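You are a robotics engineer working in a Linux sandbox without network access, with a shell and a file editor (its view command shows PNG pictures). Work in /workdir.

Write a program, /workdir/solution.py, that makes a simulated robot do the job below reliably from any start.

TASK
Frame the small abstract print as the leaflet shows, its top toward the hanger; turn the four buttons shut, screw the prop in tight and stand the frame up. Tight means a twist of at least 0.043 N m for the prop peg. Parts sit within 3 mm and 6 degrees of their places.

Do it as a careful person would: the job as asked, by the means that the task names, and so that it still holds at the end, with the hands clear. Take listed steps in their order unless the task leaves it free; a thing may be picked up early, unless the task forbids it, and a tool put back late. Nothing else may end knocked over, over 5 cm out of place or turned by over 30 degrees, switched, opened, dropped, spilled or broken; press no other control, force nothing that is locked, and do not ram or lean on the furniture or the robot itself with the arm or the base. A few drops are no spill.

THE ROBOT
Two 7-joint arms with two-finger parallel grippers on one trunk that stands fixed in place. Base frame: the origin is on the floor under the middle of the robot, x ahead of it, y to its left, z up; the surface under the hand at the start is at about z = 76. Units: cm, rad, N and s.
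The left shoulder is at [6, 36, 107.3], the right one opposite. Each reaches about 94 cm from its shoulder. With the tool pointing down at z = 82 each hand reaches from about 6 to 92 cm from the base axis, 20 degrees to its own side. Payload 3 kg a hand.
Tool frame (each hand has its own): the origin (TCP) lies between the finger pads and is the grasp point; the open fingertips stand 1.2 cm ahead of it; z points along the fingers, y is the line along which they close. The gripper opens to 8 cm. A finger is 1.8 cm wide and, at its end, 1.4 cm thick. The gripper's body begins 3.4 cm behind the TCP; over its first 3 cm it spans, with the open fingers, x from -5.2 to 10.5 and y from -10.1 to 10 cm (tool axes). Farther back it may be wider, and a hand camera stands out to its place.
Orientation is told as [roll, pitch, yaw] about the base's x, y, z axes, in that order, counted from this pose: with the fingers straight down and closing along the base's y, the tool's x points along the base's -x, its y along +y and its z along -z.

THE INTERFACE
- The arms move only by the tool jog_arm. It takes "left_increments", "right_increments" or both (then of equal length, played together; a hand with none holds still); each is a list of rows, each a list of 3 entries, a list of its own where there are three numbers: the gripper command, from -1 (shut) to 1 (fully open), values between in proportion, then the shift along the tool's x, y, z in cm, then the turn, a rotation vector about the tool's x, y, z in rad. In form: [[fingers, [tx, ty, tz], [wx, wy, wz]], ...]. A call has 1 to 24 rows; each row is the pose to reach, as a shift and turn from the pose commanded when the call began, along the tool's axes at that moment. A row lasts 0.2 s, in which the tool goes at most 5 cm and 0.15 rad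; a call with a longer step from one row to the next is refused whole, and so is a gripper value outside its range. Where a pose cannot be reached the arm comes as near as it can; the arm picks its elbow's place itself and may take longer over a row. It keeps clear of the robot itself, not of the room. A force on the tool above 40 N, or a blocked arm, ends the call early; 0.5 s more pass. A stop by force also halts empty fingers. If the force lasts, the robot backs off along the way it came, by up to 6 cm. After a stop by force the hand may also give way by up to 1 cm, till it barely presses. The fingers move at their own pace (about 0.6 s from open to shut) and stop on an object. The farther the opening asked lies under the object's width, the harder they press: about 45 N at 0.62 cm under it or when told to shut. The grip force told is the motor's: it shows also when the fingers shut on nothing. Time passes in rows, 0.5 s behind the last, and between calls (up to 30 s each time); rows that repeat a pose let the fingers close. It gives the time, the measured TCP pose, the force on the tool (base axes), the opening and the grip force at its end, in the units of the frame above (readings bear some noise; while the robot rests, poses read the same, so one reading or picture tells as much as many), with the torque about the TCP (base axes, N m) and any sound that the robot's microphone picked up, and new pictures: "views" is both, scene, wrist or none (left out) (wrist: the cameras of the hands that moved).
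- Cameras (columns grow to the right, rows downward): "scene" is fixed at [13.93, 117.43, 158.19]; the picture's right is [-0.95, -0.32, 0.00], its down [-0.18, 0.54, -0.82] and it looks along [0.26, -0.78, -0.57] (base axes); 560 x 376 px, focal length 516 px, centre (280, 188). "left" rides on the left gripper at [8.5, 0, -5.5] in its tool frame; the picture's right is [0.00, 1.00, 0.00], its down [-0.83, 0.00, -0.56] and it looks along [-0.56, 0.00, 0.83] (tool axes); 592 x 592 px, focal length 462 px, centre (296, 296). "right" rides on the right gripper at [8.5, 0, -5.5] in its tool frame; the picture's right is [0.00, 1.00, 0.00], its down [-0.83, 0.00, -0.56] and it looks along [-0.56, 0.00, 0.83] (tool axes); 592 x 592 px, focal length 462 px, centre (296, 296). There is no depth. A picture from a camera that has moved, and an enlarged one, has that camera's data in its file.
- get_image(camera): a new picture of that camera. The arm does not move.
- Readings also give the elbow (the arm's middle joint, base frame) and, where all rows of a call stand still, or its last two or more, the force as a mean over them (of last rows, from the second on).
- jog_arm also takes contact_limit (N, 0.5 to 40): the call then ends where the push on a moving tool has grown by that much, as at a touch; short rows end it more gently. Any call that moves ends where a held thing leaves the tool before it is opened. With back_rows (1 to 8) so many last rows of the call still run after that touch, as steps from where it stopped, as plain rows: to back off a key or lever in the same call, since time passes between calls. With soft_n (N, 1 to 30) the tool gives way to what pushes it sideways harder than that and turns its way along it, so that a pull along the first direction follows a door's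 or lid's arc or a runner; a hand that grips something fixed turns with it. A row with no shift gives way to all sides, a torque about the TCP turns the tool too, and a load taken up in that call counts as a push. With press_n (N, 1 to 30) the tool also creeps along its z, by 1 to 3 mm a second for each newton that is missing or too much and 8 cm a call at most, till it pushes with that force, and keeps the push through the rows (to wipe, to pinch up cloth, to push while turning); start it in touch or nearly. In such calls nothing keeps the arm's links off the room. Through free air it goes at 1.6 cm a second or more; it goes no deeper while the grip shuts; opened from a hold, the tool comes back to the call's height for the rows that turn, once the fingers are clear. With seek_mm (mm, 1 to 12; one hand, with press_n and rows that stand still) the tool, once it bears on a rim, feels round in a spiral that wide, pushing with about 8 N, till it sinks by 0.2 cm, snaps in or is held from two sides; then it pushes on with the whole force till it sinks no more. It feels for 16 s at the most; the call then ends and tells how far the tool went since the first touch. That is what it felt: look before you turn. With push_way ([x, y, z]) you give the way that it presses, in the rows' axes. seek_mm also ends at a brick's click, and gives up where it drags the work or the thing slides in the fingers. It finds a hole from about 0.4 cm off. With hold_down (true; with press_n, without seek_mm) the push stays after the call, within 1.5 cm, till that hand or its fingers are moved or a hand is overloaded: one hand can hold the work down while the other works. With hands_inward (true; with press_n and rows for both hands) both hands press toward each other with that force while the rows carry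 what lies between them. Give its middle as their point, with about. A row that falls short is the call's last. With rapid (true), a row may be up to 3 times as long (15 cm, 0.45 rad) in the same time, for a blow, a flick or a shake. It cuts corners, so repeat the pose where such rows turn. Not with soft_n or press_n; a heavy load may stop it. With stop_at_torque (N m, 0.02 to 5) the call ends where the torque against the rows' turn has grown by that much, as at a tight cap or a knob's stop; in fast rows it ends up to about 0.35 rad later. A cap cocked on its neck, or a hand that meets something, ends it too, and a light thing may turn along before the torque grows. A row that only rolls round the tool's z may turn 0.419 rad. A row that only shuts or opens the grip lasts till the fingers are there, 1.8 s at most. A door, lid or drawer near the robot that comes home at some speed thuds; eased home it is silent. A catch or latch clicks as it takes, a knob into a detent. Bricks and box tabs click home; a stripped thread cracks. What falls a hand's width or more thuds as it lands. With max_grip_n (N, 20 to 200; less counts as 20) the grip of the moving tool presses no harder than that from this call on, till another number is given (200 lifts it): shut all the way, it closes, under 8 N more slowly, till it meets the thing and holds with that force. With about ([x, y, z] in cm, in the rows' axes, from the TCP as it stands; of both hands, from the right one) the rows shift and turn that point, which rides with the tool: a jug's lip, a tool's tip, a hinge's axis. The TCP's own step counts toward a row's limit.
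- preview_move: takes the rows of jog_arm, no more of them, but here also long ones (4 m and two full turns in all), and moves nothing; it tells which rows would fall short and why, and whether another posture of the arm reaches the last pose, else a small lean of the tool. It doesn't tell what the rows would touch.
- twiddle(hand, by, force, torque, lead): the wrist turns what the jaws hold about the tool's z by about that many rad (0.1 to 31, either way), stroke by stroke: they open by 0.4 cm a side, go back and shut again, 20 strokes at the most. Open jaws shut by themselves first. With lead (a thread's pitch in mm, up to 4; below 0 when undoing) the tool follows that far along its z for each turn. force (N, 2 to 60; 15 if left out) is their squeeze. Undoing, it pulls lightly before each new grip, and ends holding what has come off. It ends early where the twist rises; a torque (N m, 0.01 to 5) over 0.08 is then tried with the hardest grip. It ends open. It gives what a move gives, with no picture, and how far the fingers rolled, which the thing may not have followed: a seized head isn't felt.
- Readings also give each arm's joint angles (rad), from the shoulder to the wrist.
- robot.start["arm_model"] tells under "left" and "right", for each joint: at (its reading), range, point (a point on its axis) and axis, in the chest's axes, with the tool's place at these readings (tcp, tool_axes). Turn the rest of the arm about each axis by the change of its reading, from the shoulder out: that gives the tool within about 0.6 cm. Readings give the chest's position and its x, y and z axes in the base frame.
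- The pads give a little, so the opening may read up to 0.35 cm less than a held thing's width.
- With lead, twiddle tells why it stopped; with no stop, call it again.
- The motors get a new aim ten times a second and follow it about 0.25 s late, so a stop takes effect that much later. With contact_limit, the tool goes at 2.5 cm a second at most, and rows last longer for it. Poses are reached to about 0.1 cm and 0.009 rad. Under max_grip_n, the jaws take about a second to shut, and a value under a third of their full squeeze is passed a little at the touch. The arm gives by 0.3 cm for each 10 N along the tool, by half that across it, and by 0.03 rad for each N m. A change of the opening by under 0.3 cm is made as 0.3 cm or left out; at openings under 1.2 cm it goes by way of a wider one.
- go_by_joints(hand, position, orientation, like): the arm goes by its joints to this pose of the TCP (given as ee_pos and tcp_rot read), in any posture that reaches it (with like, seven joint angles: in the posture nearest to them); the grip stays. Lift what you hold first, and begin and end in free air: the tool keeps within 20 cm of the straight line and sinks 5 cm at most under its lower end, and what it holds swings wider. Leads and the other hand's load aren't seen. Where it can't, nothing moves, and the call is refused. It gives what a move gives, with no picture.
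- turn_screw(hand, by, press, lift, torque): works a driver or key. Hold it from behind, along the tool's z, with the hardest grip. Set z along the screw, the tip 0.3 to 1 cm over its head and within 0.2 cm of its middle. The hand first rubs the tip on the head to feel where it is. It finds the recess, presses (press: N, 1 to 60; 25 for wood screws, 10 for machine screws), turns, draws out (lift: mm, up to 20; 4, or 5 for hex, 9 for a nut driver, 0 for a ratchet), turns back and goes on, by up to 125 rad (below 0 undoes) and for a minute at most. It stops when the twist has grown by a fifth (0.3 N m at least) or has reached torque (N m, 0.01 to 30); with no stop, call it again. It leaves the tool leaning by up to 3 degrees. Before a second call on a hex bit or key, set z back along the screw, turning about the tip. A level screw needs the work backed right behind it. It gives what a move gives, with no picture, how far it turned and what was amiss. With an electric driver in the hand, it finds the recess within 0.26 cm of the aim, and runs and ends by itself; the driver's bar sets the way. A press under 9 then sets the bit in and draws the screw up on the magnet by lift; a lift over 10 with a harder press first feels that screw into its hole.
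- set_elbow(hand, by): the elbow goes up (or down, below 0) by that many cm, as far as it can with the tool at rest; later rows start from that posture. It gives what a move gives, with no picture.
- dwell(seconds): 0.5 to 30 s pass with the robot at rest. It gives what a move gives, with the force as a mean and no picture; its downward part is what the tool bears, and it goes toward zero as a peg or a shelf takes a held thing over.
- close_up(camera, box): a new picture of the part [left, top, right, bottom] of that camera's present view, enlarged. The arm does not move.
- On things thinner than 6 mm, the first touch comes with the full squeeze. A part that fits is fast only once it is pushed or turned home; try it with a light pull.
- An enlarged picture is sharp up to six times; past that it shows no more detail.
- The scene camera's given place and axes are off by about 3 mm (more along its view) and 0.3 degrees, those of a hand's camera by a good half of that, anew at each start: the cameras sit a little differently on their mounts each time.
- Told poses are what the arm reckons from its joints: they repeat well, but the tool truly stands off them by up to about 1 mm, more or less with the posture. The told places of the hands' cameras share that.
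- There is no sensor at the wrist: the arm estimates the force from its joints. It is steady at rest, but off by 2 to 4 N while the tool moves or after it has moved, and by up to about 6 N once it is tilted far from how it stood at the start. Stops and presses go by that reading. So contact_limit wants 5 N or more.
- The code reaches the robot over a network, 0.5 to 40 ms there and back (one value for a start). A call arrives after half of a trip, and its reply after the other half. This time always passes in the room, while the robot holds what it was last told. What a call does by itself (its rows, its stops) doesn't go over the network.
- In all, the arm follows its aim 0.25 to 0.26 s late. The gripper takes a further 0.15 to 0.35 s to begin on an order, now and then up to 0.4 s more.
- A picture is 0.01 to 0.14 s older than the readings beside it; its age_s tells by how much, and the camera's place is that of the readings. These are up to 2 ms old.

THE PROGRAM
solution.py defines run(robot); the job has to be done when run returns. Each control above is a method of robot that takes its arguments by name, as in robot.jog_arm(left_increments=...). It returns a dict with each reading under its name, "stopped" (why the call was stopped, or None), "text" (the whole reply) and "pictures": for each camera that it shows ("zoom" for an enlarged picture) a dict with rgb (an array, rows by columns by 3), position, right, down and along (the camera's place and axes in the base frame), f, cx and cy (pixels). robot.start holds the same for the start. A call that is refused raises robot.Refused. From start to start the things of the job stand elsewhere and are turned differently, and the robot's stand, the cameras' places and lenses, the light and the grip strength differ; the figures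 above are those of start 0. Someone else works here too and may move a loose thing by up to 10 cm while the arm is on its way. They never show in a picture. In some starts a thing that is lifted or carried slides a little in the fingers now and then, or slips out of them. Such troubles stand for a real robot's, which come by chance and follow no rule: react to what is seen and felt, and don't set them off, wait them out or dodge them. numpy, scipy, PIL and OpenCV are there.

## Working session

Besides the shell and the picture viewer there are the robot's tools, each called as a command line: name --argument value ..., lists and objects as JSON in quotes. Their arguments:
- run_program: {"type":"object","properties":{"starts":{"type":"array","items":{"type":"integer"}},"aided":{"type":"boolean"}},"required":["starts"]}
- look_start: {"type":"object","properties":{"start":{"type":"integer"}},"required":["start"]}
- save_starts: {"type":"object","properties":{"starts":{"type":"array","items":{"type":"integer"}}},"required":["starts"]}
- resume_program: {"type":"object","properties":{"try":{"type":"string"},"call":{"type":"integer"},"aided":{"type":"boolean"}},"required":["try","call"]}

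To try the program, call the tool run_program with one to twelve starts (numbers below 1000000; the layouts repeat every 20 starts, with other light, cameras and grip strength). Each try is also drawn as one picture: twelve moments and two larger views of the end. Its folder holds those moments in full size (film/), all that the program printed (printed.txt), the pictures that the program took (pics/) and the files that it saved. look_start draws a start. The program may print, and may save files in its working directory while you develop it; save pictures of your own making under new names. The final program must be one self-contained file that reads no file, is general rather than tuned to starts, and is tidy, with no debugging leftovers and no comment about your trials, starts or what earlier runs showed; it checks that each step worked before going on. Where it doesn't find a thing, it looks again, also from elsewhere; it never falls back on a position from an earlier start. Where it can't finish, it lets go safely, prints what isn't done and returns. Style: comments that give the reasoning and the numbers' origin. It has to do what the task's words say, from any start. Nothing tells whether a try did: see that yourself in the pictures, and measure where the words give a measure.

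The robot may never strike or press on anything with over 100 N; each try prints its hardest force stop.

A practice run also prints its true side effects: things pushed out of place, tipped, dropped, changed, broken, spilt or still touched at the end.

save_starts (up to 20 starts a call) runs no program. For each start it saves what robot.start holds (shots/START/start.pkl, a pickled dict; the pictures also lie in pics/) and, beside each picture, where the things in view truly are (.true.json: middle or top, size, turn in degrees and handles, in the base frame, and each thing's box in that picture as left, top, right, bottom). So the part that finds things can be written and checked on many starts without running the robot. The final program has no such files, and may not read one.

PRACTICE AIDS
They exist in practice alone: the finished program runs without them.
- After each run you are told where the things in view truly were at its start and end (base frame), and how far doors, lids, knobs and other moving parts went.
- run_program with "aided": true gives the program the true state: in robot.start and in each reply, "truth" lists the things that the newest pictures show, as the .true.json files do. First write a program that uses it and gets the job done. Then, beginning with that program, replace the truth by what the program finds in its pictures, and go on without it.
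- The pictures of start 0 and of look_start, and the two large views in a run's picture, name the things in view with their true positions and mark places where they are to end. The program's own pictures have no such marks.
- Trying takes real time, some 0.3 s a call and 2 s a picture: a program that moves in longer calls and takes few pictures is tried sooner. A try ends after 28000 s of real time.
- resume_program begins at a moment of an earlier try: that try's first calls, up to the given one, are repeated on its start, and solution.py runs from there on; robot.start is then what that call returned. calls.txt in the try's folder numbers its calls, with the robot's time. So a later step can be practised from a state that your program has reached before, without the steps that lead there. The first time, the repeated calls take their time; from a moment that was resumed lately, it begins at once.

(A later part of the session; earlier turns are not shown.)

View /workdir/runs/065_start108/film.png

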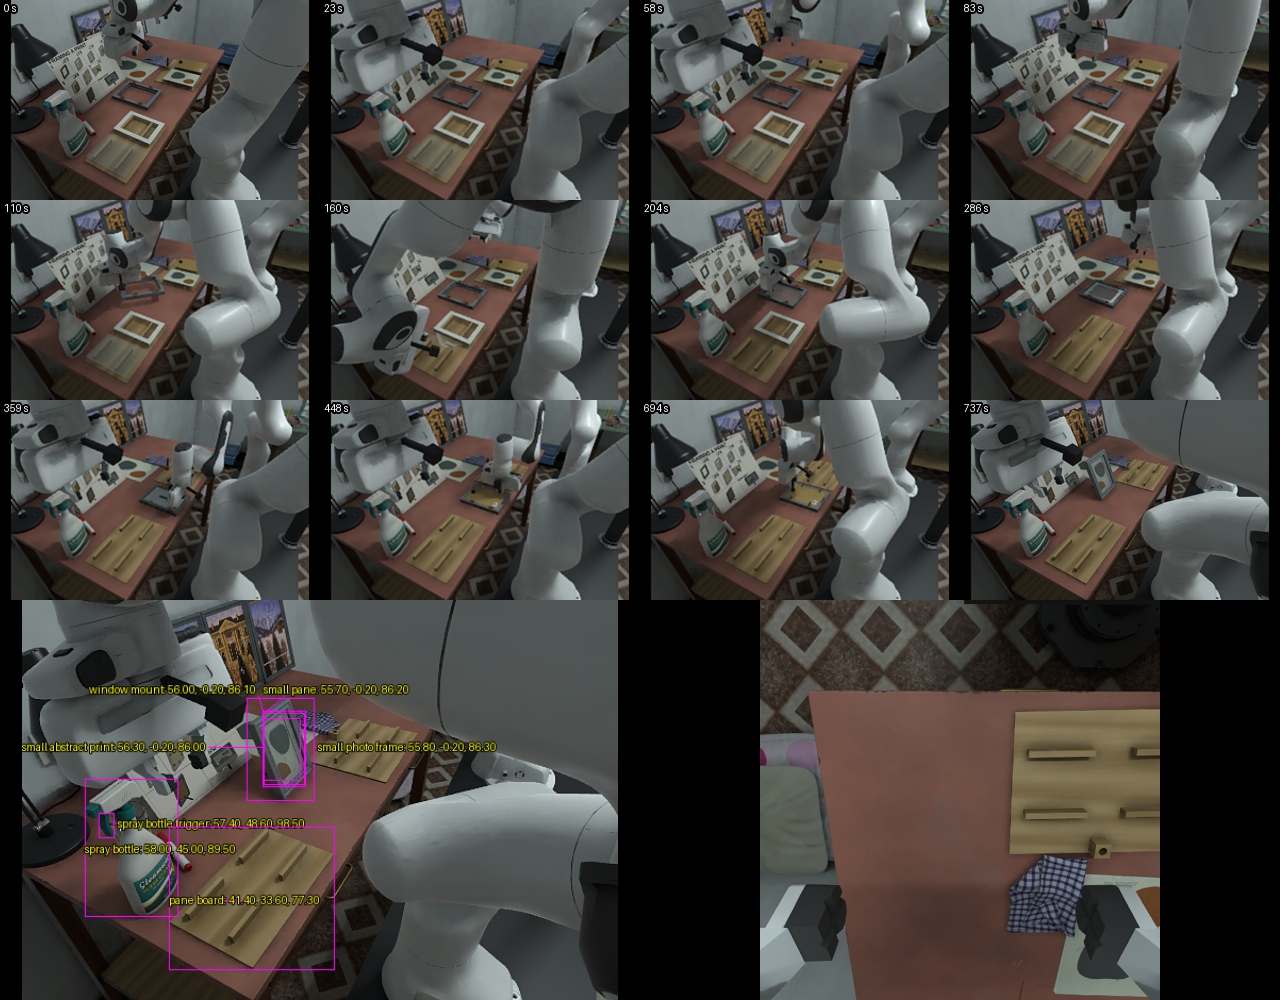

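run_program --starts '[115,116,118,119,103]'

```text
start 115: the program ran to its end; ended at 717 s after 347 calls; force stops 0; side effects: none; picture: runs/066_start115/film.png
truly, at the start (base frame, cm): small photo frame middle [59.3, 9.7, 77.1], turned 85.0 degrees; small pane middle [52.0, 45.3, 78.7], turned -88.0 degrees; window mount middle [52.6, 29.3, 78.7], turned -88.0 degrees; small abstract print middle [51.0, -10.4, 78.7], turned -87.0 degrees; small backing board middle [51.9, -26.3, 79.2], turned 93.0 degrees; prop peg middle [64.1, -17.8, 80.7], turned -87.0 degrees; upper right turn button middle [53.4, 17.4, 78.6], turned to 0.0 degrees (shut 0.0, open 180.0); pane board middle [52.3, 37.3, 77.3], turned -88.0 degrees; print board middle [53.9, -18.2, 77.6], turned -87.0 degrees; lower right turn button middle [63.9, 16.6, 78.6], turned to 0.0 degrees (shut 0.0, open 180.0); spray bottle trigger middle [67.4, 53.6, 98.5], turned to -0.0 degrees (shut 0.0, open 20.0); spray bottle middle [68.0, 50.0, 89.5], turned -80.0 degrees; upper left turn button middle [54.2, 2.9, 78.6], turned to 0.0 degrees (shut 0.0, open 180.0); dry-wipe marker middle [72.6, 39.6, 76.9], turned -108.0 degrees; left table drawer middle [59.7, 24.0, 67.1], slid to 0.0 (shut 0.0, open 34.0); lower left turn button middle [64.7, 2.0, 78.6], turned to 0.0 degrees (shut 0.0, open 180.0)
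truly, at the end (base frame, cm): small photo frame middle [65.3, 8.5, 86.3], turned 90.0 degrees; small abstract print middle [65.8, 8.6, 86.0], turned -90.0 degrees; small backing board middle [66.7, 8.6, 85.9], turned 90.0 degrees; prop peg middle [68.3, 8.6, 77.7], turned -85.0 degrees; spray bottle trigger middle [67.4, 53.6, 98.5], turned to -0.0 degrees (shut 0.0, open 20.0)
truly, parts that move: upper right turn button turns from 0 (shut) to 180 (open) degrees: 0 at the start, 0 to 91.7 on the way, 91.7 at the end; lower right turn button turns from 0 (shut) to 180 (open) degrees: 0 at the start, 0 to 92.1 on the way, 92.1 at the end; spray bottle trigger turns from 0 (shut) to 20 (open) degrees: -0 at the start, -0 to -0 on the way, -0 at the end; upper left turn button turns from 0 (shut) to 180 (open) degrees: 0 at the start, 0 to 90.3 on the way, 90.3 at the end; left table drawer slides from 0 (shut) to 340 (open) mm: 0 at the start, 0 to 0 on the way, 0 at the end; lower left turn button turns from 0 (shut) to 180 (open) degrees: 0 at the start, 0 to 88.5 on the way, 88.5 at the end; right table drawer slides from 0 (shut) to 340 (open) mm: 0 at the start, 0 to 0 on the way, 0 at the end
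The print is framed and the frame stands.

start 116: the program ran to its end; ended at 734 s after 365 calls; force stops 0; side effects: none; picture: runs/066_start116/film.png
truly, at the start (base frame, cm): small photo frame middle [56.0, 17.3, 77.1], turned 90.0 degrees; small pane middle [45.9, 53.1, 78.7], turned -87.0 degrees; window mount middle [46.9, 37.2, 78.7], turned -87.0 degrees; small abstract print middle [45.7, 0.1, 78.7], turned -89.0 degrees; small backing board middle [45.9, -15.9, 79.2], turned 91.0 degrees; prop peg middle [58.5, -7.6, 80.7], turned -89.0 degrees; upper left turn button middle [51.5, 10.1, 78.6], turned to 0.0 degrees (shut 0.0, open 180.0); print board middle [48.3, -7.9, 77.6], turned -89.0 degrees; lower left turn button middle [62.0, 10.1, 78.6], turned to 0.0 degrees (shut 0.0, open 180.0); spray bottle trigger middle [62.4, 63.6, 98.5], turned to -0.0 degrees (shut 0.0, open 20.0); upper right turn button middle [49.6, 24.6, 78.6], turned to 0.0 degrees (shut 0.0, open 180.0); lower right turn button middle [60.1, 24.5, 78.6], turned to 0.0 degrees (shut 0.0, open 180.0); pane board middle [46.4, 45.2, 77.3], turned -87.0 degrees; spray bottle middle [63.0, 60.0, 89.5], turned -80.0 degrees; checked cloth middle [69.9, -18.2, 76.6], its own corners [[76.4, -22.8, 76.5], [78.1, -25.6, 76.3], [78.6, -25.0, 76.1], [70.2, -17.1, 77.0]], 26% lying open; dry-wipe marker middle [67.6, 49.6, 76.9], turned -108.0 degrees
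truly, at the end (base frame, cm): small photo frame middle [60.3, 17.8, 86.3], turned 90.0 degrees; small pane middle [60.3, 17.8, 86.2], turned -90.0 degrees; window mount middle [60.6, 17.9, 86.1], turned -90.0 degrees; small abstract print middle [60.9, 17.9, 86.0], turned -90.0 degrees; small backing board middle [61.7, 17.9, 86.0], turned 90.0 degrees; prop peg middle [63.3, 17.9, 77.7], turned -84.0 degrees; spray bottle trigger middle [62.4, 63.6, 98.5], turned to -0.0 degrees (shut 0.0, open 20.0); pane board middle [46.4, 45.2, 77.3], turned -87.0 degrees; spray bottle middle [63.0, 60.0, 89.5], turned -80.0 degrees
truly, parts that move: upper left turn button turns from 0 (shut) to 180 (open) degrees: 0 at the start, 0 to 88.6 on the way, 88.6 at the end; lower left turn button turns from 0 (shut) to 180 (open) degrees: 0 at the start, 0 to 87.5 on the way, 87.5 at the end; spray bottle trigger turns from 0 (shut) to 20 (open) degrees: -0 at the start, -0 to -0 on the way, -0 at the end; upper right turn button turns from 0 (shut) to 180 (open) degrees: 0 at the start, 0 to 91.8 on the way, 91.8 at the end; lower right turn button turns from 0 (shut) to 180 (open) degrees: 0 at the start, 0 to 92.7 on the way, 92.7 at the end; left table drawer slides from 0 (shut) to 340 (open) mm: 0 at the start, 0 to 0 on the way, 0 at the end; right table drawer slides from 0 (shut) to 340 (open) mm: 0 at the start, 0 to 0 on the way, 0 at the end
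The print is framed and the frame stands.

start 118: the program ran to its end; ended at 702 s after 343 calls; force stops 0; side effects: none; picture: runs/066_start118/film.png
truly, at the start (base frame, cm): small photo frame middle [51.8, 8.4, 77.1], turned 82.0 degrees; small pane middle [41.0, 47.9, 78.7], turned -86.0 degrees; window mount middle [42.1, 31.9, 78.7], turned -86.0 degrees; small abstract print middle [40.9, -11.2, 78.7], turned -89.0 degrees; small backing board middle [41.3, -27.2, 79.2], turned 91.0 degrees; prop peg middle [53.9, -19.0, 80.7], turned -89.0 degrees; upper right turn button middle [46.4, 16.5, 78.6], turned to 0.0 degrees (shut 0.0, open 180.0); lower right turn button middle [56.8, 15.0, 78.6], turned to 0.0 degrees (shut 0.0, open 180.0); pane board middle [41.6, 39.9, 77.3], turned -86.0 degrees; spray bottle middle [58.0, 50.0, 89.5], turned -80.0 degrees; upper left turn button middle [46.3, 1.9, 78.6], turned to 0.0 degrees (shut 0.0, open 180.0); print board middle [43.6, -19.2, 77.6], turned -89.0 degrees; dry-wipe marker middle [62.6, 39.6, 76.9], turned -108.0 degrees; checked cloth middle [64.9, -28.2, 76.6], its own corners [[71.4, -32.8, 76.5], [73.1, -35.6, 76.3], [73.6, -35.0, 76.1], [65.2, -27.1, 77.0]], 26% lying open; lower left turn button middle [56.7, 0.5, 78.6], turned to 0.0 degrees (shut 0.0, open 180.0); left table drawer middle [49.7, 24.0, 67.1], slid to 0.0 (shut 0.0, open 34.0)
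truly, at the end (base frame, cm): small photo frame middle [55.6, 8.3, 86.3], turned 90.0 degrees; small pane middle [55.6, 8.4, 86.2], turned -90.0 degrees; window mount middle [55.8, 8.4, 86.1], turned -90.0 degrees; small abstract print middle [56.1, 8.4, 86.0], turned -90.0 degrees; small backing board middle [56.9, 8.3, 85.9], turned 90.0 degrees; prop peg middle [58.6, 8.3, 77.7], turned -85.0 degrees; spray bottle middle [58.0, 50.0, 89.5], turned -80.0 degrees; pane board middle [41.6, 39.9, 77.3], turned -86.0 degrees
truly, parts that move: upper right turn button turns from 0 (shut) to 180 (open) degrees: 0 at the start, 0 to 91.4 on the way, 91.4 at the end; lower right turn button turns from 0 (shut) to 180 (open) degrees: 0 at the start, 0 to 92.2 on the way, 92.2 at the end; upper left turn button turns from 0 (shut) to 180 (open) degrees: 0 at the start, 0 to 89 on the way, 89 at the end; lower left turn button turns from 0 (shut) to 180 (open) degrees: 0 at the start, 0 to 90.2 on the way, 90.2 at the end; left table drawer slides from 0 (shut) to 340 (open) mm: 0 at the start, 0 to 0 on the way, 0 at the end; right table drawer slides from 0 (shut) to 340 (open) mm: 0 at the start, 0 to 0 on the way, 0 at the end
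The print is framed and the frame stands.

start 119: the program ran to its end; ended at 703 s after 340 calls; force stops 0; side effects: none; picture: runs/066_start119/film.png
truly, at the start (base frame, cm): small photo frame middle [52.1, 3.8, 77.1], turned -84.0 degrees; small pane middle [37.2, 38.2, 78.7], turned -95.0 degrees; window mount middle [35.9, 22.3, 78.7], turned -95.0 degrees; small abstract print middle [36.5, -20.3, 78.7], turned -90.0 degrees; prop peg middle [49.2, -28.1, 80.7], turned -90.0 degrees; spray bottle trigger middle [52.4, 43.6, 98.5], turned to -0.0 degrees (shut 0.0, open 20.0); lower left turn button middle [45.4, 10.4, 78.6], turned to 0.0 degrees (shut 0.0, open 180.0); spray bottle middle [53.0, 40.0, 89.5], turned -80.0 degrees; sand abstract print middle [70.6, -23.3, 76.0], its own corners [[56.4, -11.9, 76.0], [55.2, -32.9, 76.0], [84.8, -34.7, 76.0], [86.1, -13.7, 76.0]], 100% lying open; kitten print middle [70.8, -23.2, 76.1], its own corners [[56.6, -11.9, 76.1], [55.5, -32.9, 76.1], [85.1, -34.4, 76.1], [86.2, -13.5, 76.1]], 100% lying open; upper left turn button middle [55.9, 11.4, 78.6], turned to 0.0 degrees (shut 0.0, open 180.0); rust abstract print middle [71.1, -23.1, 76.1], its own corners [[56.7, -11.9, 76.1], [55.7, -32.9, 76.1], [85.4, -34.2, 76.1], [86.4, -13.2, 76.1]], 100% lying open; checked cloth middle [59.9, -38.2, 76.6], its own corners [[66.4, -42.8, 76.5], [68.1, -45.6, 76.3], [68.6, -45.0, 76.1], [60.2, -37.1, 77.0]], 26% lying open; upper right turn button middle [59.3, -2.7, 78.6], turned to 0.0 degrees (shut 0.0, open 180.0); lower right turn button middle [48.9, -3.8, 78.6], turned to 0.0 degrees (shut 0.0, open 180.0); print board middle [39.0, -28.3, 77.6], turned -90.0 degrees
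truly, at the end (base frame, cm): small photo frame middle [51.5, -0.1, 86.3], turned 90.0 degrees; small abstract print middle [52.0, 0.0, 86.0], turned -90.0 degrees; small backing board middle [52.8, 0.0, 85.9], turned 90.0 degrees; prop peg middle [54.4, 0.0, 77.7], turned -85.0 degrees; spray bottle middle [53.0, 40.0, 89.5], turned -80.0 degrees; pane board middle [36.5, 30.3, 77.3], turned -95.0 degrees
truly, parts that move: spray bottle trigger turns from 0 (shut) to 20 (open) degrees: -0 at the start, -0 to -0 on the way, -0 at the end; lower left turn button turns from 0 (shut) to 180 (open) degrees: 0 at the start, 0 to 87.3 on the way, 87.3 at the end; upper left turn button turns from 0 (shut) to 180 (open) degrees: 0 at the start, 0 to 90.3 on the way, 90.3 at the end; upper right turn button turns from 0 (shut) to 180 (open) degrees: 0 at the start, 0 to 92.4 on the way, 92.4 at the end; lower right turn button turns from 0 (shut) to 180 (open) degrees: 0 at the start, 0 to 92.2 on the way, 92.2 at the end; left table drawer slides from 0 (shut) to 340 (open) mm: 0 at the start, 0 to 0 on the way, 0 at the end
The print is framed and the frame stands.

start 103: the program ran to its end; ended at 738 s after 369 calls; force stops 0; side effects: none; picture: runs/066_start103/film.png
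truly, at the start (base frame, cm): small photo frame middle [65.6, 4.6, 77.1], turned 91.0 degrees; small pane middle [57.3, 38.8, 78.7], turned -92.0 degrees; window mount middle [56.7, 22.8, 78.7], turned -92.0 degrees; small abstract print middle [57.2, -18.0, 78.7], turned -90.0 degrees; small backing board middle [57.3, -34.0, 79.2], turned 90.0 degrees; prop peg middle [69.9, -26.0, 80.7], turned -90.0 degrees; upper right turn button middle [58.9, 11.6, 78.6], turned to 0.0 degrees (shut 0.0, open 180.0); pane board middle [57.0, 30.8, 77.3], turned -92.0 degrees; lower right turn button middle [69.4, 11.9, 78.6], turned to 0.0 degrees (shut 0.0, open 180.0); spray bottle trigger middle [72.4, 48.6, 98.5], turned to -0.0 degrees (shut 0.0, open 20.0); print board middle [59.7, -25.9, 77.6], turned -90.0 degrees; spray bottle middle [73.0, 45.0, 89.5], turned -80.0 degrees; upper left turn button middle [61.2, -2.7, 78.6], turned to 0.0 degrees (shut 0.0, open 180.0); dry-wipe marker middle [77.6, 34.6, 76.9], turned -108.0 degrees; left table drawer middle [64.7, 19.0, 67.1], slid to 0.0 (shut 0.0, open 34.0); lower left turn button middle [71.7, -2.5, 78.6], turned to 0.0 degrees (shut 0.0, open 180.0)
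truly, at the end (base frame, cm): small photo frame middle [71.5, 2.1, 86.3], turned 90.0 degrees; small pane middle [71.5, 2.1, 86.2], turned -90.0 degrees; window mount middle [71.8, 2.2, 86.1], turned -90.0 degrees; small abstract print middle [72.1, 2.2, 86.0], turned -90.0 degrees; small backing board middle [72.9, 2.2, 86.0], turned 90.0 degrees; prop peg middle [74.5, 2.2, 77.7], turned -84.0 degrees; spray bottle trigger middle [72.4, 48.6, 98.5], turned to -0.0 degrees (shut 0.0, open 20.0)
truly, parts that move: upper right turn button turns from 0 (shut) to 180 (open) degrees: 0 at the start, 0 to 91.4 on the way, 91.4 at the end; lower right turn button turns from 0 (shut) to 180 (open) degrees: 0 at the start, 0 to 91.3 on the way, 91.3 at the end; spray bottle trigger turns from 0 (shut) to 20 (open) degrees: -0 at the start, -0 to -0 on the way, -0 at the end; upper left turn button turns from 0 (shut) to 180 (open) degrees: 0 at the start, 0 to 89.7 on the way, 89.7 at the end; left table drawer slides from 0 (shut) to 340 (open) mm: 0 at the start, 0 to 0 on the way, 0 at the end; lower left turn button turns from 0 (shut) to 180 (open) degrees: 0 at the start, 0 to 87.3 on the way, 87.3 at the end
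The print is framed and the frame stands.
```

```bash
cd /workdir && md5sum solution.py runs/06[56]_start*/solution.py && for d in runs/06[56]_start*; do echo "$d: $(cat $d/printed.txt)"; done; python3 - <<'E'
from PIL import Image
import glob
ds=sorted(glob.glob('/workdir/runs/06[56]_start*'))
W=Image.new('RGB',(640*3,400*4))
for i,d in enumerate(ds):
    im=Image.open(d+'/film.png').convert('RGB').crop((0,600,640,1000))
    W.paste(im,((i%3)*640,(i//3)*400))
W.save('/tmp/ends.png')
print(ds)
E
```

```text
a9aee8af767668a317d9752a490ead47  solution.py
a9aee8af767668a317d9752a490ead47  runs/065_start106/solution.py
a9aee8af767668a317d9752a490ead47  runs/065_start108/solution.py
a9aee8af767668a317d9752a490ead47  runs/065_start110/solution.py
a9aee8af767668a317d9752a490ead47  runs/065_start111/solution.py
a9aee8af767668a317d9752a490ead47  runs/065_start114/solution.py
a9aee8af767668a317d9752a490ead47  runs/066_start103/solution.py
a9aee8af767668a317d9752a490ead47  runs/066_start115/solution.py
a9aee8af767668a317d9752a490ead47  runs/066_start116/solution.py
a9aee8af767668a317d9752a490ead47  runs/066_start118/solution.py
a9aee8af767668a317d9752a490ead47  runs/066_start119/solution.py
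runs/065_start106: The print is framed and the frame stands.
runs/065_start108: The print is framed and the frame stands.
runs/065_start110: The print is framed and the frame stands.
runs/065_start111: The print is framed and the frame stands.
runs/065_start114: The print is framed and the frame stands.
runs/066_start103: The print is framed and the frame stands.
runs/066_start115: The print is framed and the frame stands.
runs/066_start116: The print is framed and the frame stands.
runs/066_start118: The print is framed and the frame stands.
runs/066_start119: The print is framed and the frame stands.
['/workdir/runs/065_start106', '/workdir/runs/065_start108', '/workdir/runs/065_start110', '/workdir/runs/065_start111', '/workdir/runs/065_start114', '/workdir/runs/066_start103', '/workdir/runs/066_start115', '/workdir/runs/066_start116', '/workdir/runs/066_start118', '/workdir/runs/066_start119']
```

View /workdir/runs/066_start115/film.png

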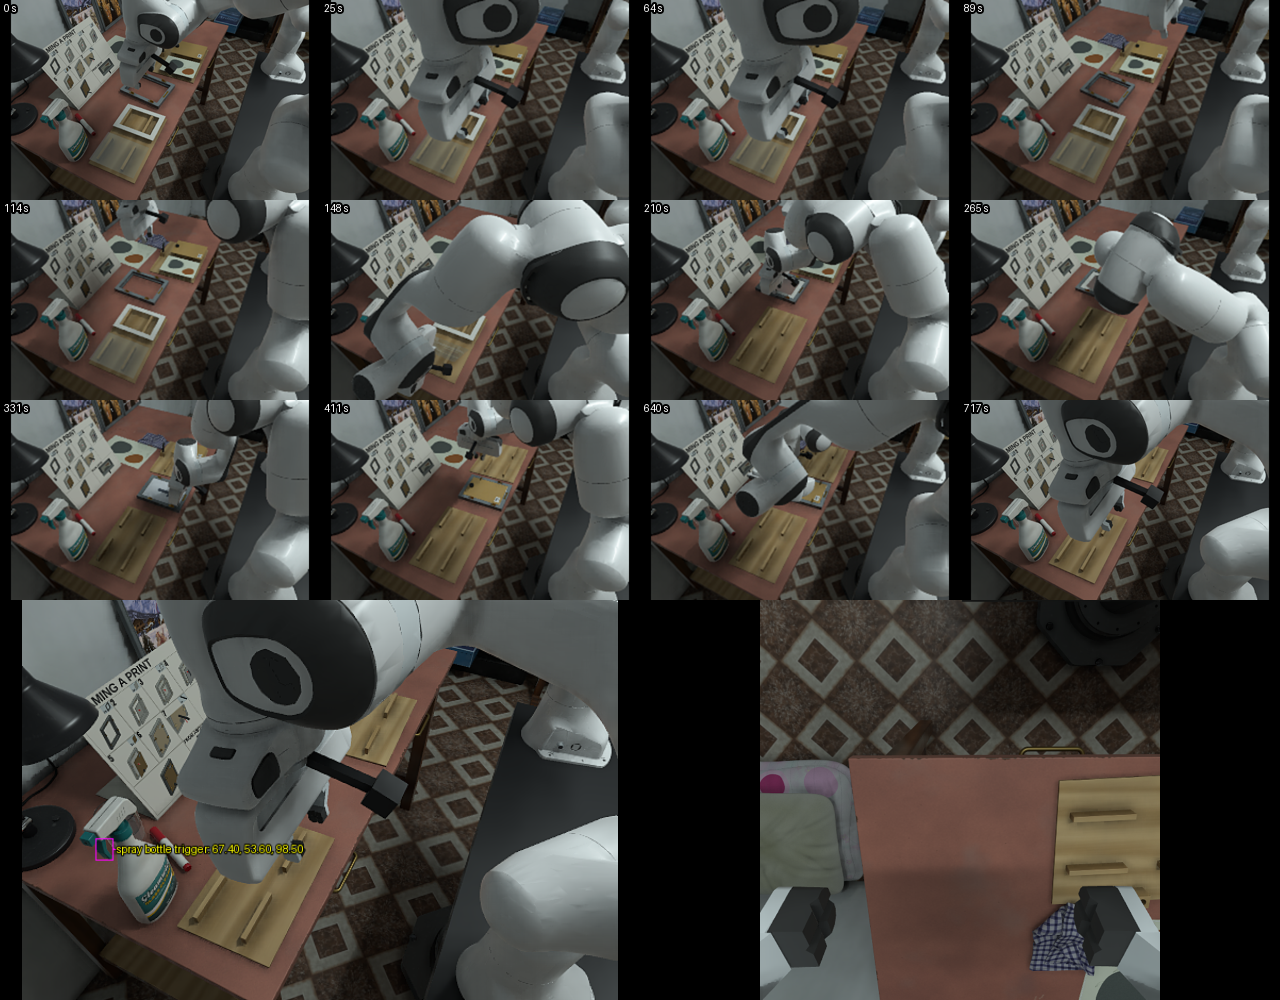

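View /workdir/runs/066_start119/film.png

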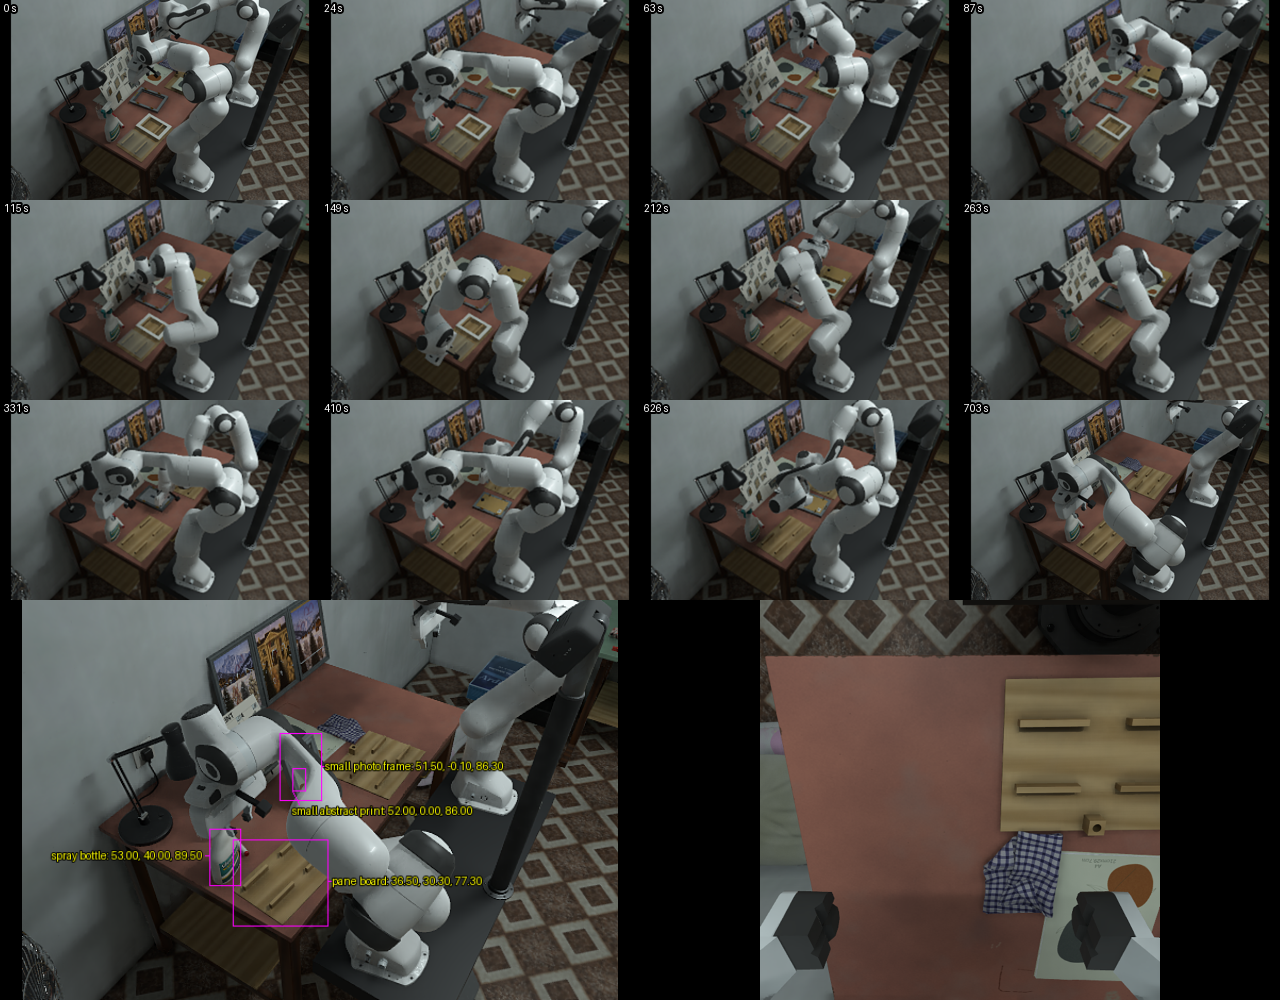

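```bash
cd /workdir && python3 - <<'E'
from PIL import Image, ImageDraw
import glob
ds=sorted(glob.glob('/workdir/runs/06[56]_start*'))
S=400
W=Image.new('RGB',(S*5,S*2))
for i,d in enumerate(ds):
    ps=sorted(glob.glob(d+'/pics/*.png'))
    print(d,[p.split('/')[-1] for p in ps[-4:]])
    im=Image.open(ps[-1]).convert('RGB').resize((S,S))
    ImageDraw.Draw(im).text((4,4),d.split('_')[-1],fill=(255,255,0))
    W.paste(im,((i%5)*S,(i//5)*S))
W.save('/tmp/last.png')
E
grep -n "^def \|^class \|    def " solution.py
```

```text
/workdir/runs/065_start106 ['358_right.png', '371_left.png', '382_right.png', '395_right.png']
/workdir/runs/065_start108 ['363_right.png', '376_left.png', '387_right.png', '400_right.png']
/workdir/runs/065_start110 ['373_right.png', '386_left.png', '397_right.png', '410_right.png']
/workdir/runs/065_start111 ['353_right.png', '366_left.png', '377_right.png', '391_right.png']
/workdir/runs/065_start114 ['368_right.png', '381_left.png', '392_right.png', '405_right.png']
/workdir/runs/066_start103 ['376_right.png', '389_left.png', '400_right.png', '413_right.png']
/workdir/runs/066_start115 ['353_right.png', '366_left.png', '377_right.png', '390_right.png']
/workdir/runs/066_start116 ['371_right.png', '384_left.png', '395_right.png', '408_right.png']
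/workdir/runs/066_start118 ['348_right.png', '361_left.png', '372_right.png', '387_right.png']
/workdir/runs/066_start119 ['346_right.png', '359_left.png', '370_right.png', '384_right.png']
35:class Trouble(Exception):
39:class Lost(Trouble):
43:def unit(v):
47:def turn(axis, angle):
51:def rotvec(R):
55:def wrap(angle, period=2 * math.pi):
59:class Pose:
62:    def __init__(self, p, R=np.eye(3)):
65:    def __call__(self, points):
68:    def __mul__(self, other):
71:    def inv(self):
74:    def shifted(self, d):
77:    def turned(self, axis, angle, about):
82:    def yaw(self):
86:def nudge(v):
91:def level(x, y, z, yaw):
95:def in_plane(x, y, yaw):
99:def flat(pose, z):
103:def close(a, b, shift, angle):
107:def line(a, b, step):
114:def tool_down(point, yaw):
118:def camera_pose(eye, target, down=X):
126:class Hand:
129:    def __init__(self, cell, name):
136:    def read(self, key):
140:    def pose(self):
144:    def arrived(self):
149:    def loaded(self):
153:    def holds(self, width):
157:    def span(self, point):
161:    def farthest(self, y, radius):
165:    def follow(self, poses, openings=None, **options):
179:    def move(self, *goals, step=4.0, **options):
183:    def go(self, *goals, step=4.0):
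196:    def swing(self, goal, like):
205:    def jaws(self, opening, **options):
208:    def take(self, grip, width, limit, force=HARD):
215:class Cell:
218:    def __init__(self, robot):
222:    def call(self, name, **arguments):
228:    def rest(self):
280:class View:
283:    def __init__(self, picture, mount_error):
289:    def project(self, points, camera=None):
293:    def sample(self, pixels):
299:    def colour(self, pose, middle, half):
305:    def coolness(self, pose, middle, half):
311:def sides(half):
319:def pieces(middle, out, run, tint):
326:def outline(half, eye, tint, hole=False):
337:def cool_edges(eye):
341:def plain_edges(eye):
345:def mount_edges(eye):
349:def backing_edges(eye):
355:def full_frame_edges(eye):
361:def frame_edges(eye):
367:def flank_edges(eye):
374:def shank_edges(eye):
380:def peg_edges(eye):
391:def boss_edges(eye):
407:class Edges:
412:    def __init__(self, view, model, pose, reach):
429:    def shift(self, pose, camera=None):
433:    def peaks(self):
442:def sweep(view, model, pose, shift, angle):
455:def fit(view, model, pose, shift=1.0, angle=deg(4), spread=FLAT, pivot=np.zeros(3)):
465:    def moved(v):
471:        def misfit(v):
479:def fit_loosely(view, model, pose):
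485:def sound(hits):
490:def still_there(view, frame):
496:def search(view, part, around, reach):
522:def find_peg(view, around, reach):
540:def best_supported(view, model, poses):
547:def check_arrow(view, picture):
554:def fit_mount(views, frame):
562:    def misfit(v):
591:def under_edge(edge, inward, pitch, opening, overlap, camera):
603:def slant_gap(slant, overlap):
608:def from_above(hand, plate, y, depth):
619:def entering(frame, seat, tilt, gap, height):
624:def raised(foot, pitch, roll):
630:class Job:
633:    def __init__(self, robot):
642:    def seat(self):
647:    def other(self, hand):
650:    def hand_for(self, *points):
654:    def home(self, hand):
658:    def unwind(self, hand):
667:    def park(self, hand):
673:    def picture(self, hand):
677:    def look(self, hand, eye, target, down=X):
682:    def look_down(self, hand, part, aside=(0, 0)):
686:    def find(self, hand, part, guess, reach=SEARCH):
697:    def measure(self, hand, part, guess, look):
709:    def measure_plate(self, hand, part, aside=(0, 0)):
713:    def measure_frame(self, hand, look):
719:    def inspect_frame(self, hand):
722:    def watch_frame(self, hand):
724:        def look(frame):
730:    def calibrate(self, hand):
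740:    def survey(self):
760:    def place_frame(self):
775:    def move_frame(self, hand, goal):
796:    def pull_frame(self):
819:    def draw(self, hand, plate, way):
827:    def pinch_up(self, hand, plate, overlap, camera):
849:        def rolled(s):
857:    def pick_by_edge(self, part, aside, camera):
883:    def turn_over(self, hand):
892:    def in_hand(self, hand, model, held):
909:    def line_up(self, hand, model, place, held):
928:    def offer_up(self, hand, model, tilt, held, check=None):
949:    def lay_in(self, model, overlap, check=None):
959:        def lowered(tilt, pitch, opening, overlap):
972:    def feel(self, hand, x):
984:    def settle(self, hand, part):
1002:    def put_pane(self):
1008:    def put_mount(self):
1033:    def put_print(self):
1041:    def put_backing(self):
1068:    def turn_buttons(self):
1087:    def turn_button(self, hand, button, angle):
1112:    def pick_peg(self, hand):
1136:    def peg_miss(self, held):
1149:    def enter_peg(self, hand, held):
1173:    def screw_in_peg(self):
1197:    def tip_up(self):
1223:    def take_rail(self, foot, on_peg):
1244:    def set_upright(self, tilted, on_rail):
1267:    def stand_up(self):
1274:    def let_go(self):
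1285:def run(robot):
```

View /tmp/last.png

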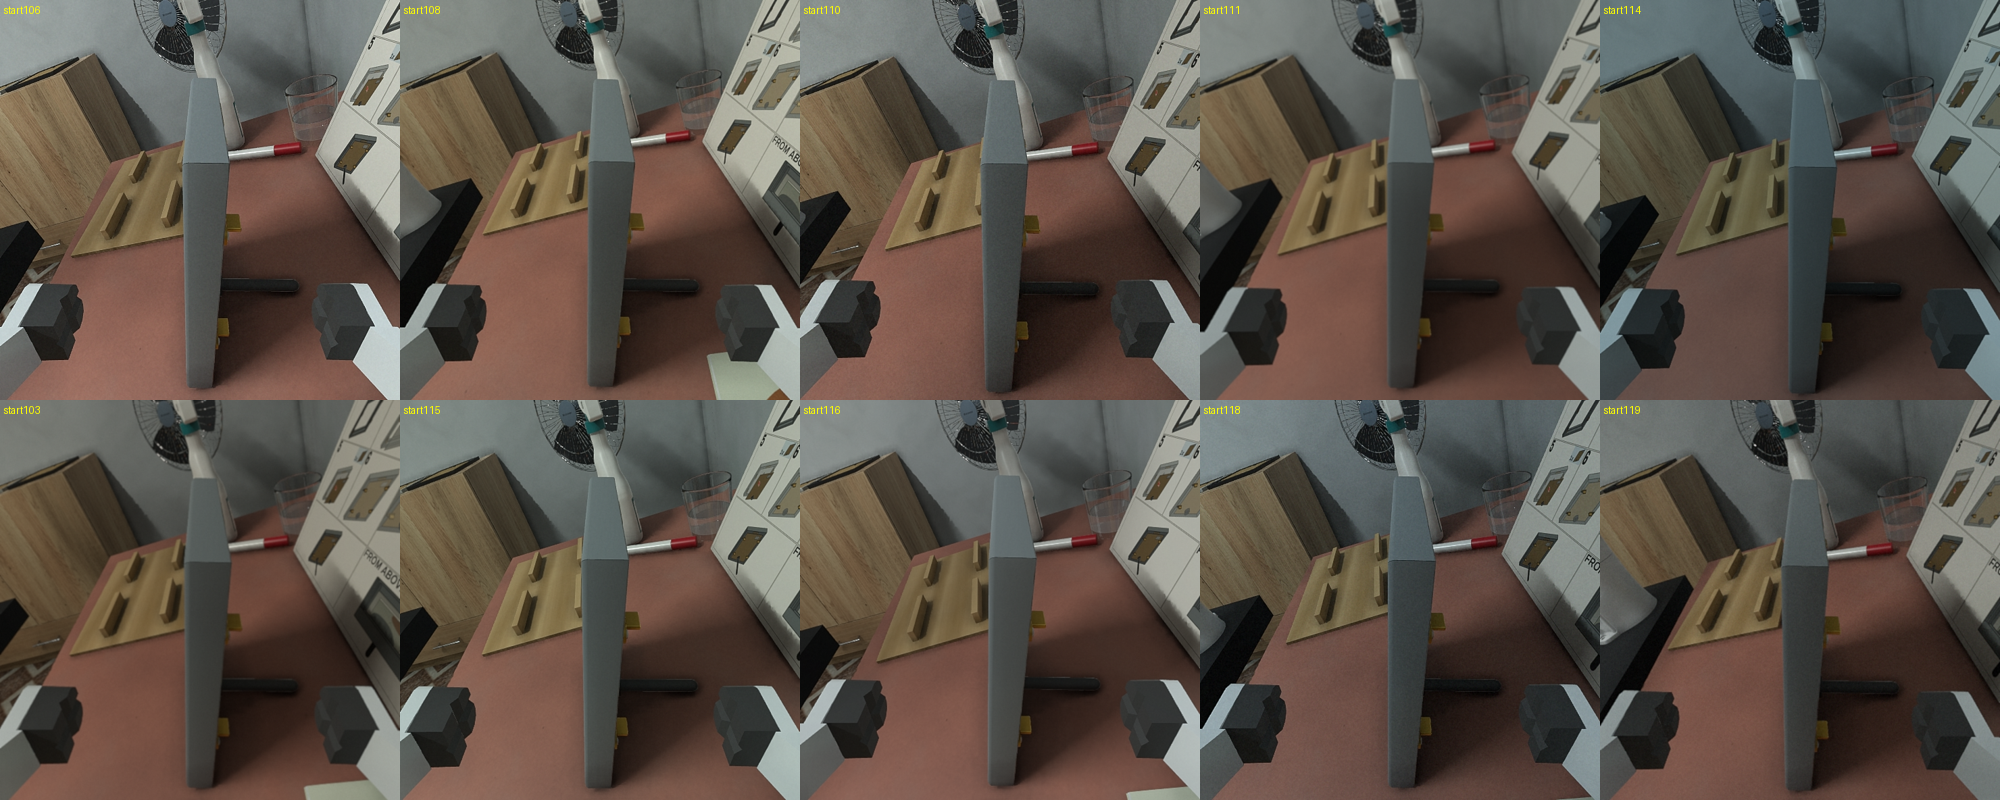

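```bash
cd /workdir && sed -n 1,280p solution.py
```

```text
"""Frame the small abstract print, shut the four buttons, screw in the prop and stand the frame up.

The order is the leaflet's: into the frame, which lies face down, go the pane, the window mount, the print
(face down, its arrow toward the hanger) and the backing; then come the buttons and the prop peg.

The plates have 1 mm of play a side, which is less than the cameras' told places are good for. So each hand
camera is first calibrated on the frame. Each part is measured, by fitting its edges to a picture, just before
it is taken, and the free hand watches a carried part and the frame together while the two are lined up.
Each step is checked by the opening, by touch or in a picture, and is done again if it has not worked.

Lengths are in cm and angles in rad, in the base frame unless said otherwise.
"""
import math
from collections import namedtuple

import cv2
import numpy as np
from scipy.optimize import least_squares
from scipy.spatial.transform import Rotation

# ---------------------------------------------------------------- the robot
# These figures are from the robot's description.
X, Y, Z = np.eye(3)
DOWN = np.diag([-1.0, 1.0, -1.0])            # tool axes at roll = pitch = yaw = 0
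CAMERA_AT = np.array([8.5, 0.0, -5.5])       # hand camera in the tool frame; below, its right, down and along
CAMERA_AXES = np.array([[0, 1, 0], [-0.8274, 0, -0.5616], [-0.5616, 0, 0.8274]]).T
SHOULDER_X, SHOULDER_Y = 6, 36
TIP = 1.2                                    # the fingertips stand this far ahead of the TCP
HARD, LIGHT = 200, 20                        # N: the two ends of max_grip_n
MOST_ROWS = 24

deg = math.radians


class Trouble(Exception):
    """A step did not work; the message says which."""


class Lost(Trouble):
    """The thing in the hand has slipped out of it."""


def unit(v):
    return np.asarray(v, float) / np.linalg.norm(v)


def turn(axis, angle):
    return Rotation.from_rotvec(unit(axis) * angle).as_matrix()


def rotvec(R):
    return Rotation.from_matrix(R).as_rotvec()


def wrap(angle, period=2 * math.pi):
    return (angle + period / 2) % period - period / 2


class Pose:
    """A rigid placement: origin p, axes in the columns of R. Called with points, it places them."""

    def __init__(self, p, R=np.eye(3)):
        self.p, self.R = np.array(p, float), np.array(R, float)

    def __call__(self, points):
        return np.asarray(points, float) @ self.R.T + self.p

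    def __mul__(self, other):
        return Pose(self(other.p), self.R @ other.R)

    def inv(self):
        return Pose(-self.R.T @ self.p, self.R.T)

    def shifted(self, d):
        return Pose(self.p + d, self.R)

    def turned(self, axis, angle, about):
        Q = turn(axis, angle)
        return Pose(about + Q @ (self.p - about), Q @ self.R)

    @property
    def yaw(self):
        return math.atan2(self.R[1, 0], self.R[0, 0])


def nudge(v):
    """The pose of a shift v[:3] and a rotation vector v[3:]."""
    return Pose(v[:3], Rotation.from_rotvec(v[3:]).as_matrix())


def level(x, y, z, yaw):
    return Pose([x, y, z], turn(Z, yaw))


def in_plane(x, y, yaw):
    return level(x, y, 0, yaw)


def flat(pose, z):
    return level(*pose.p[:2], z, pose.yaw)


def close(a, b, shift, angle):
    return np.linalg.norm(a.p - b.p) < shift and np.linalg.norm(rotvec(a.R.T @ b.R)) < angle


def line(a, b, step):
    """Poses from a (left out) to b, in steps within what a row allows (5 cm, 0.15 rad)."""
    w = rotvec(b.R @ a.R.T)
    n = max(1, math.ceil(np.linalg.norm(b.p - a.p) / step), math.ceil(np.linalg.norm(w) / 0.13))
    return [Pose(a.p + (b.p - a.p) * s, Rotation.from_rotvec(w * s).as_matrix() @ a.R) for s in np.arange(1, n + 1) / n]


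def tool_down(point, yaw):
    return Pose(point, turn(Z, yaw) @ DOWN)


def camera_pose(eye, target, down=X):
    """The tool pose that puts its camera at eye, looking at target, with the picture's down toward `down`."""
    along = unit(np.subtract(target, eye))
    down = unit(down - along * (down @ along))
    R = np.array([np.cross(down, along), down, along]).T @ CAMERA_AXES.T
    return Pose(np.asarray(eye) - R @ CAMERA_AT, R)


class Hand:
    """One arm with its gripper and camera."""

    def __init__(self, cell, name):
        self.cell, self.name = cell, name
        self.side = 1 if name == "left" else -1
        # Rows count from the commanded pose, so that is kept. `asked` is the opening that the next rows will ask for.
        self.aim, self.asked = self.pose, self.read("opening")
        self.mount_error = Pose([0, 0, 0])    # the true camera in the told camera's axes

    def read(self, key):
        return self.cell.last[f"{self.name}_{key}"]

    @property
    def pose(self):
        return Pose(self.read("ee_pos"), Rotation.from_euler("xyz", self.read("tcp_rot")).as_matrix() @ DOWN)

    @property
    def arrived(self):
        """A free arm comes within 1 mm and 0.009 rad of its aim."""
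        return close(self.aim, self.pose, 0.15, 0.012)

    @property
    def loaded(self):
        """Told to shut, the fingers are still apart. The thinnest part reads 0.2 between the pads."""
        return self.asked == 0 and self.read("opening") > 0.1

    def holds(self, width):
        """The opening fits a part of that width. The pads give, so it may read a good deal less."""
        return width * 0.5 < self.read("opening") < width + 0.25

    def span(self, point):
        """How far the point lies from the shoulder, seen from above."""
        return math.dist(point[:2], (SHOULDER_X, SHOULDER_Y * self.side))

    def farthest(self, y, radius):
        """The x at which a point at y lies that far from the shoulder."""
        return SHOULDER_X + math.sqrt(radius ** 2 - (y - SHOULDER_Y * self.side) ** 2)

    def follow(self, poses, openings=None, **options):
        """Go through the poses, one row each. Returns why the arm stopped early, or None."""
        openings = [self.asked] * len(poses) if openings is None else openings
        for i in range(0, len(poses), MOST_ROWS):
            batch = list(zip(poses, openings))[i:i + MOST_ROWS]
            steps = [(self.aim.inv() * pose, opening) for pose, opening in batch]
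            rows = [[float(np.clip(opening / 4 - 1, -1, 1)), step.p.tolist(), rotvec(step.R).tolist()] for step, opening in steps]
            reply = self.cell.call("jog_arm", **{f"{self.name}_increments": rows}, **options)
            self.aim, self.asked = batch[-1]
            if reply["stopped"] or "out of reach" in reply["text"]:
                self.aim = self.pose
                return reply["stopped"] or "out of reach"
        return None

    def move(self, *goals, step=4.0, **options):
        """Go to the goals in turn, in straight lines and by at most `step` a row."""
        return self.follow([q for a, b in zip((self.aim,) + goals, goals) for q in line(a, b, step)], **options)

    def go(self, *goals, step=4.0):
        """Move through free air, where a stop or a pose out of reach is trouble."""
        loaded = self.loaded
        stopped = self.move(*goals, step=step)
        if loaded and not self.loaded:
            raise Lost(f"a part slipped out of the {self.name} hand")
        if stopped:
            raise Trouble(f"the {self.name} arm did not get to {goals[-1].p.round(1)}: {stopped}")
        if not self.arrived:
            self.cell.rest()
            if not self.arrived:    # a stop or a press has moved the commanded pose
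                self.aim = self.pose

    def swing(self, goal, like):
        """Go to the goal by the joints, in the posture nearest to `like`."""
        try:
            reply = self.cell.call("go_by_joints", hand=self.name, position=goal.p.tolist(), like=like,
                                   orientation=Rotation.from_matrix(goal.R @ DOWN).as_euler("xyz").tolist())
            self.aim = self.pose if reply["stopped"] else goal
        except self.cell.robot.Refused:
            pass    # nothing has moved, and the next rows go on from the posture that it has

    def jaws(self, opening, **options):
        return self.follow([self.aim], [opening], **options)

    def take(self, grip, width, limit, force=HARD):
        """Go the last bit to the grip slowly and shut, unless the fingers land on something with `limit` newtons."""
        if not self.move(grip, step=0.4, contact_limit=limit):
            self.jaws(0, max_grip_n=force)
        return self.holds(width)


class Cell:
    """The robot and its newest readings."""

    def __init__(self, robot):
        self.robot, self.last = robot, robot.start
        self.left, self.right = Hand(self, "left"), Hand(self, "right")

    def call(self, name, **arguments):
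        reply = getattr(self.robot, name)(**arguments)
        if "left_ee_pos" in reply:
            self.last = reply
        return reply

    def rest(self):
        """Let the arms come to rest. When a call returns, they may still have a millimetre or two to go."""
        self.call("dwell", seconds=0.6)


# ---------------------------------------------------------------- the parts
# Their sizes were measured in close pictures and by touch. A part's x runs along its length toward the
# picture's bottom (away from the hanger), and its origin is the middle of its upper face as it lies.
TABLE = 76.0
FRAME = np.array([10.55, 8.0])       # half sizes, as are the next three
REBATE = np.array([9.0, 6.45])
PLATE = np.array([8.9, 6.35])        # pane, mount, print and backing alike
WINDOW = np.array([6.95, 4.62])
THICK = 0.3
FRAME_DEPTH = 2.2
LEDGE = -1.25                        # the rebate's floor, from the frame's back
CORNER = np.array([*FRAME, -FRAME_DEPTH])   # the front corner at the bottom left, as the frame lies
BUTTON = np.array([5.25, 7.2])       # the four pivots, from the frame's middle
TAB = 1.3                            # from a button's pivot to the middle of its tab
BOSS = 7.25                          # the peg's hole, from the backing's middle
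BOSS_RADIUS, BOSS_HEIGHT = 1.1, 1.0
BOSS_TOP = LEDGE + 4 * THICK + BOSS_HEIGHT
PEG_RADIUS, PEG_LENGTH = 0.6, 8.3
PEG_TOP = 8.6                        # of the peg screwed home, over the frame's back

# The plates wait in pairs on two boards, each plate across two rails.
ON_RAILS = TABLE + 2.6 + THICK       # a plate's upper face
RAIL_END = 5.0                       # the rails end this far to both sides of a plate's middle
PAIR = 16.0                          # between the two plates of a board
PEG_PLACE = np.array([12.8, 8, 0])   # the block with the peg, from the backing
PEG_FOOT = TABLE + 0.6

# ---------------------------------------------------------------- finding them in pictures
# An edge is sought as a step of one tint from outside to inside. Most parts are bluer than the wood
# around them, and the backing is yellower; shadows hardly change either.
COOL = np.array([-1.0, 0.0, 1.0])
YELLOW = np.array([0.0, 1.5, -1.5])
BRIGHT = np.ones(3) / 3 ** 0.5
ANY = np.zeros(3)

GRAIN = 0.3   # px: so well a clear piece of edge is found
SWELL = 0.5   # px: by about so much a camera's blur shifts all of a part's edges outward or inward

# Spreads: how far a part may be off in its three shifts and three turns. A tiny one holds that freedom fast.
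FLAT = np.array([5, 5, 1e-3, 1e-5, 1e-5, 1])            # it lies flat at a known height
LOOSE = np.array([5, 5, 0.3, 0.005, 0.005, 1])          # the same, seen by a camera that is not calibrated
ROUND = np.array([5, 5, 1e-3, 1e-5, 1e-5, 1e-5])        # flat, and its turn does not show
PINCHED = np.array([5, 5, 0.1, 0.01, 0.01, 1])          # between the pads a plate slides, but hardly tips
LEANING = np.array([5, 5, 1e-3, 0.03, 0.05, 1e-5])      # the peg stands loosely in its block
GRIPPED = np.array([0.2, 0.2, 1e-3, 0.03, 0.03, 1e-5])  # the peg between the pads


class View:
```

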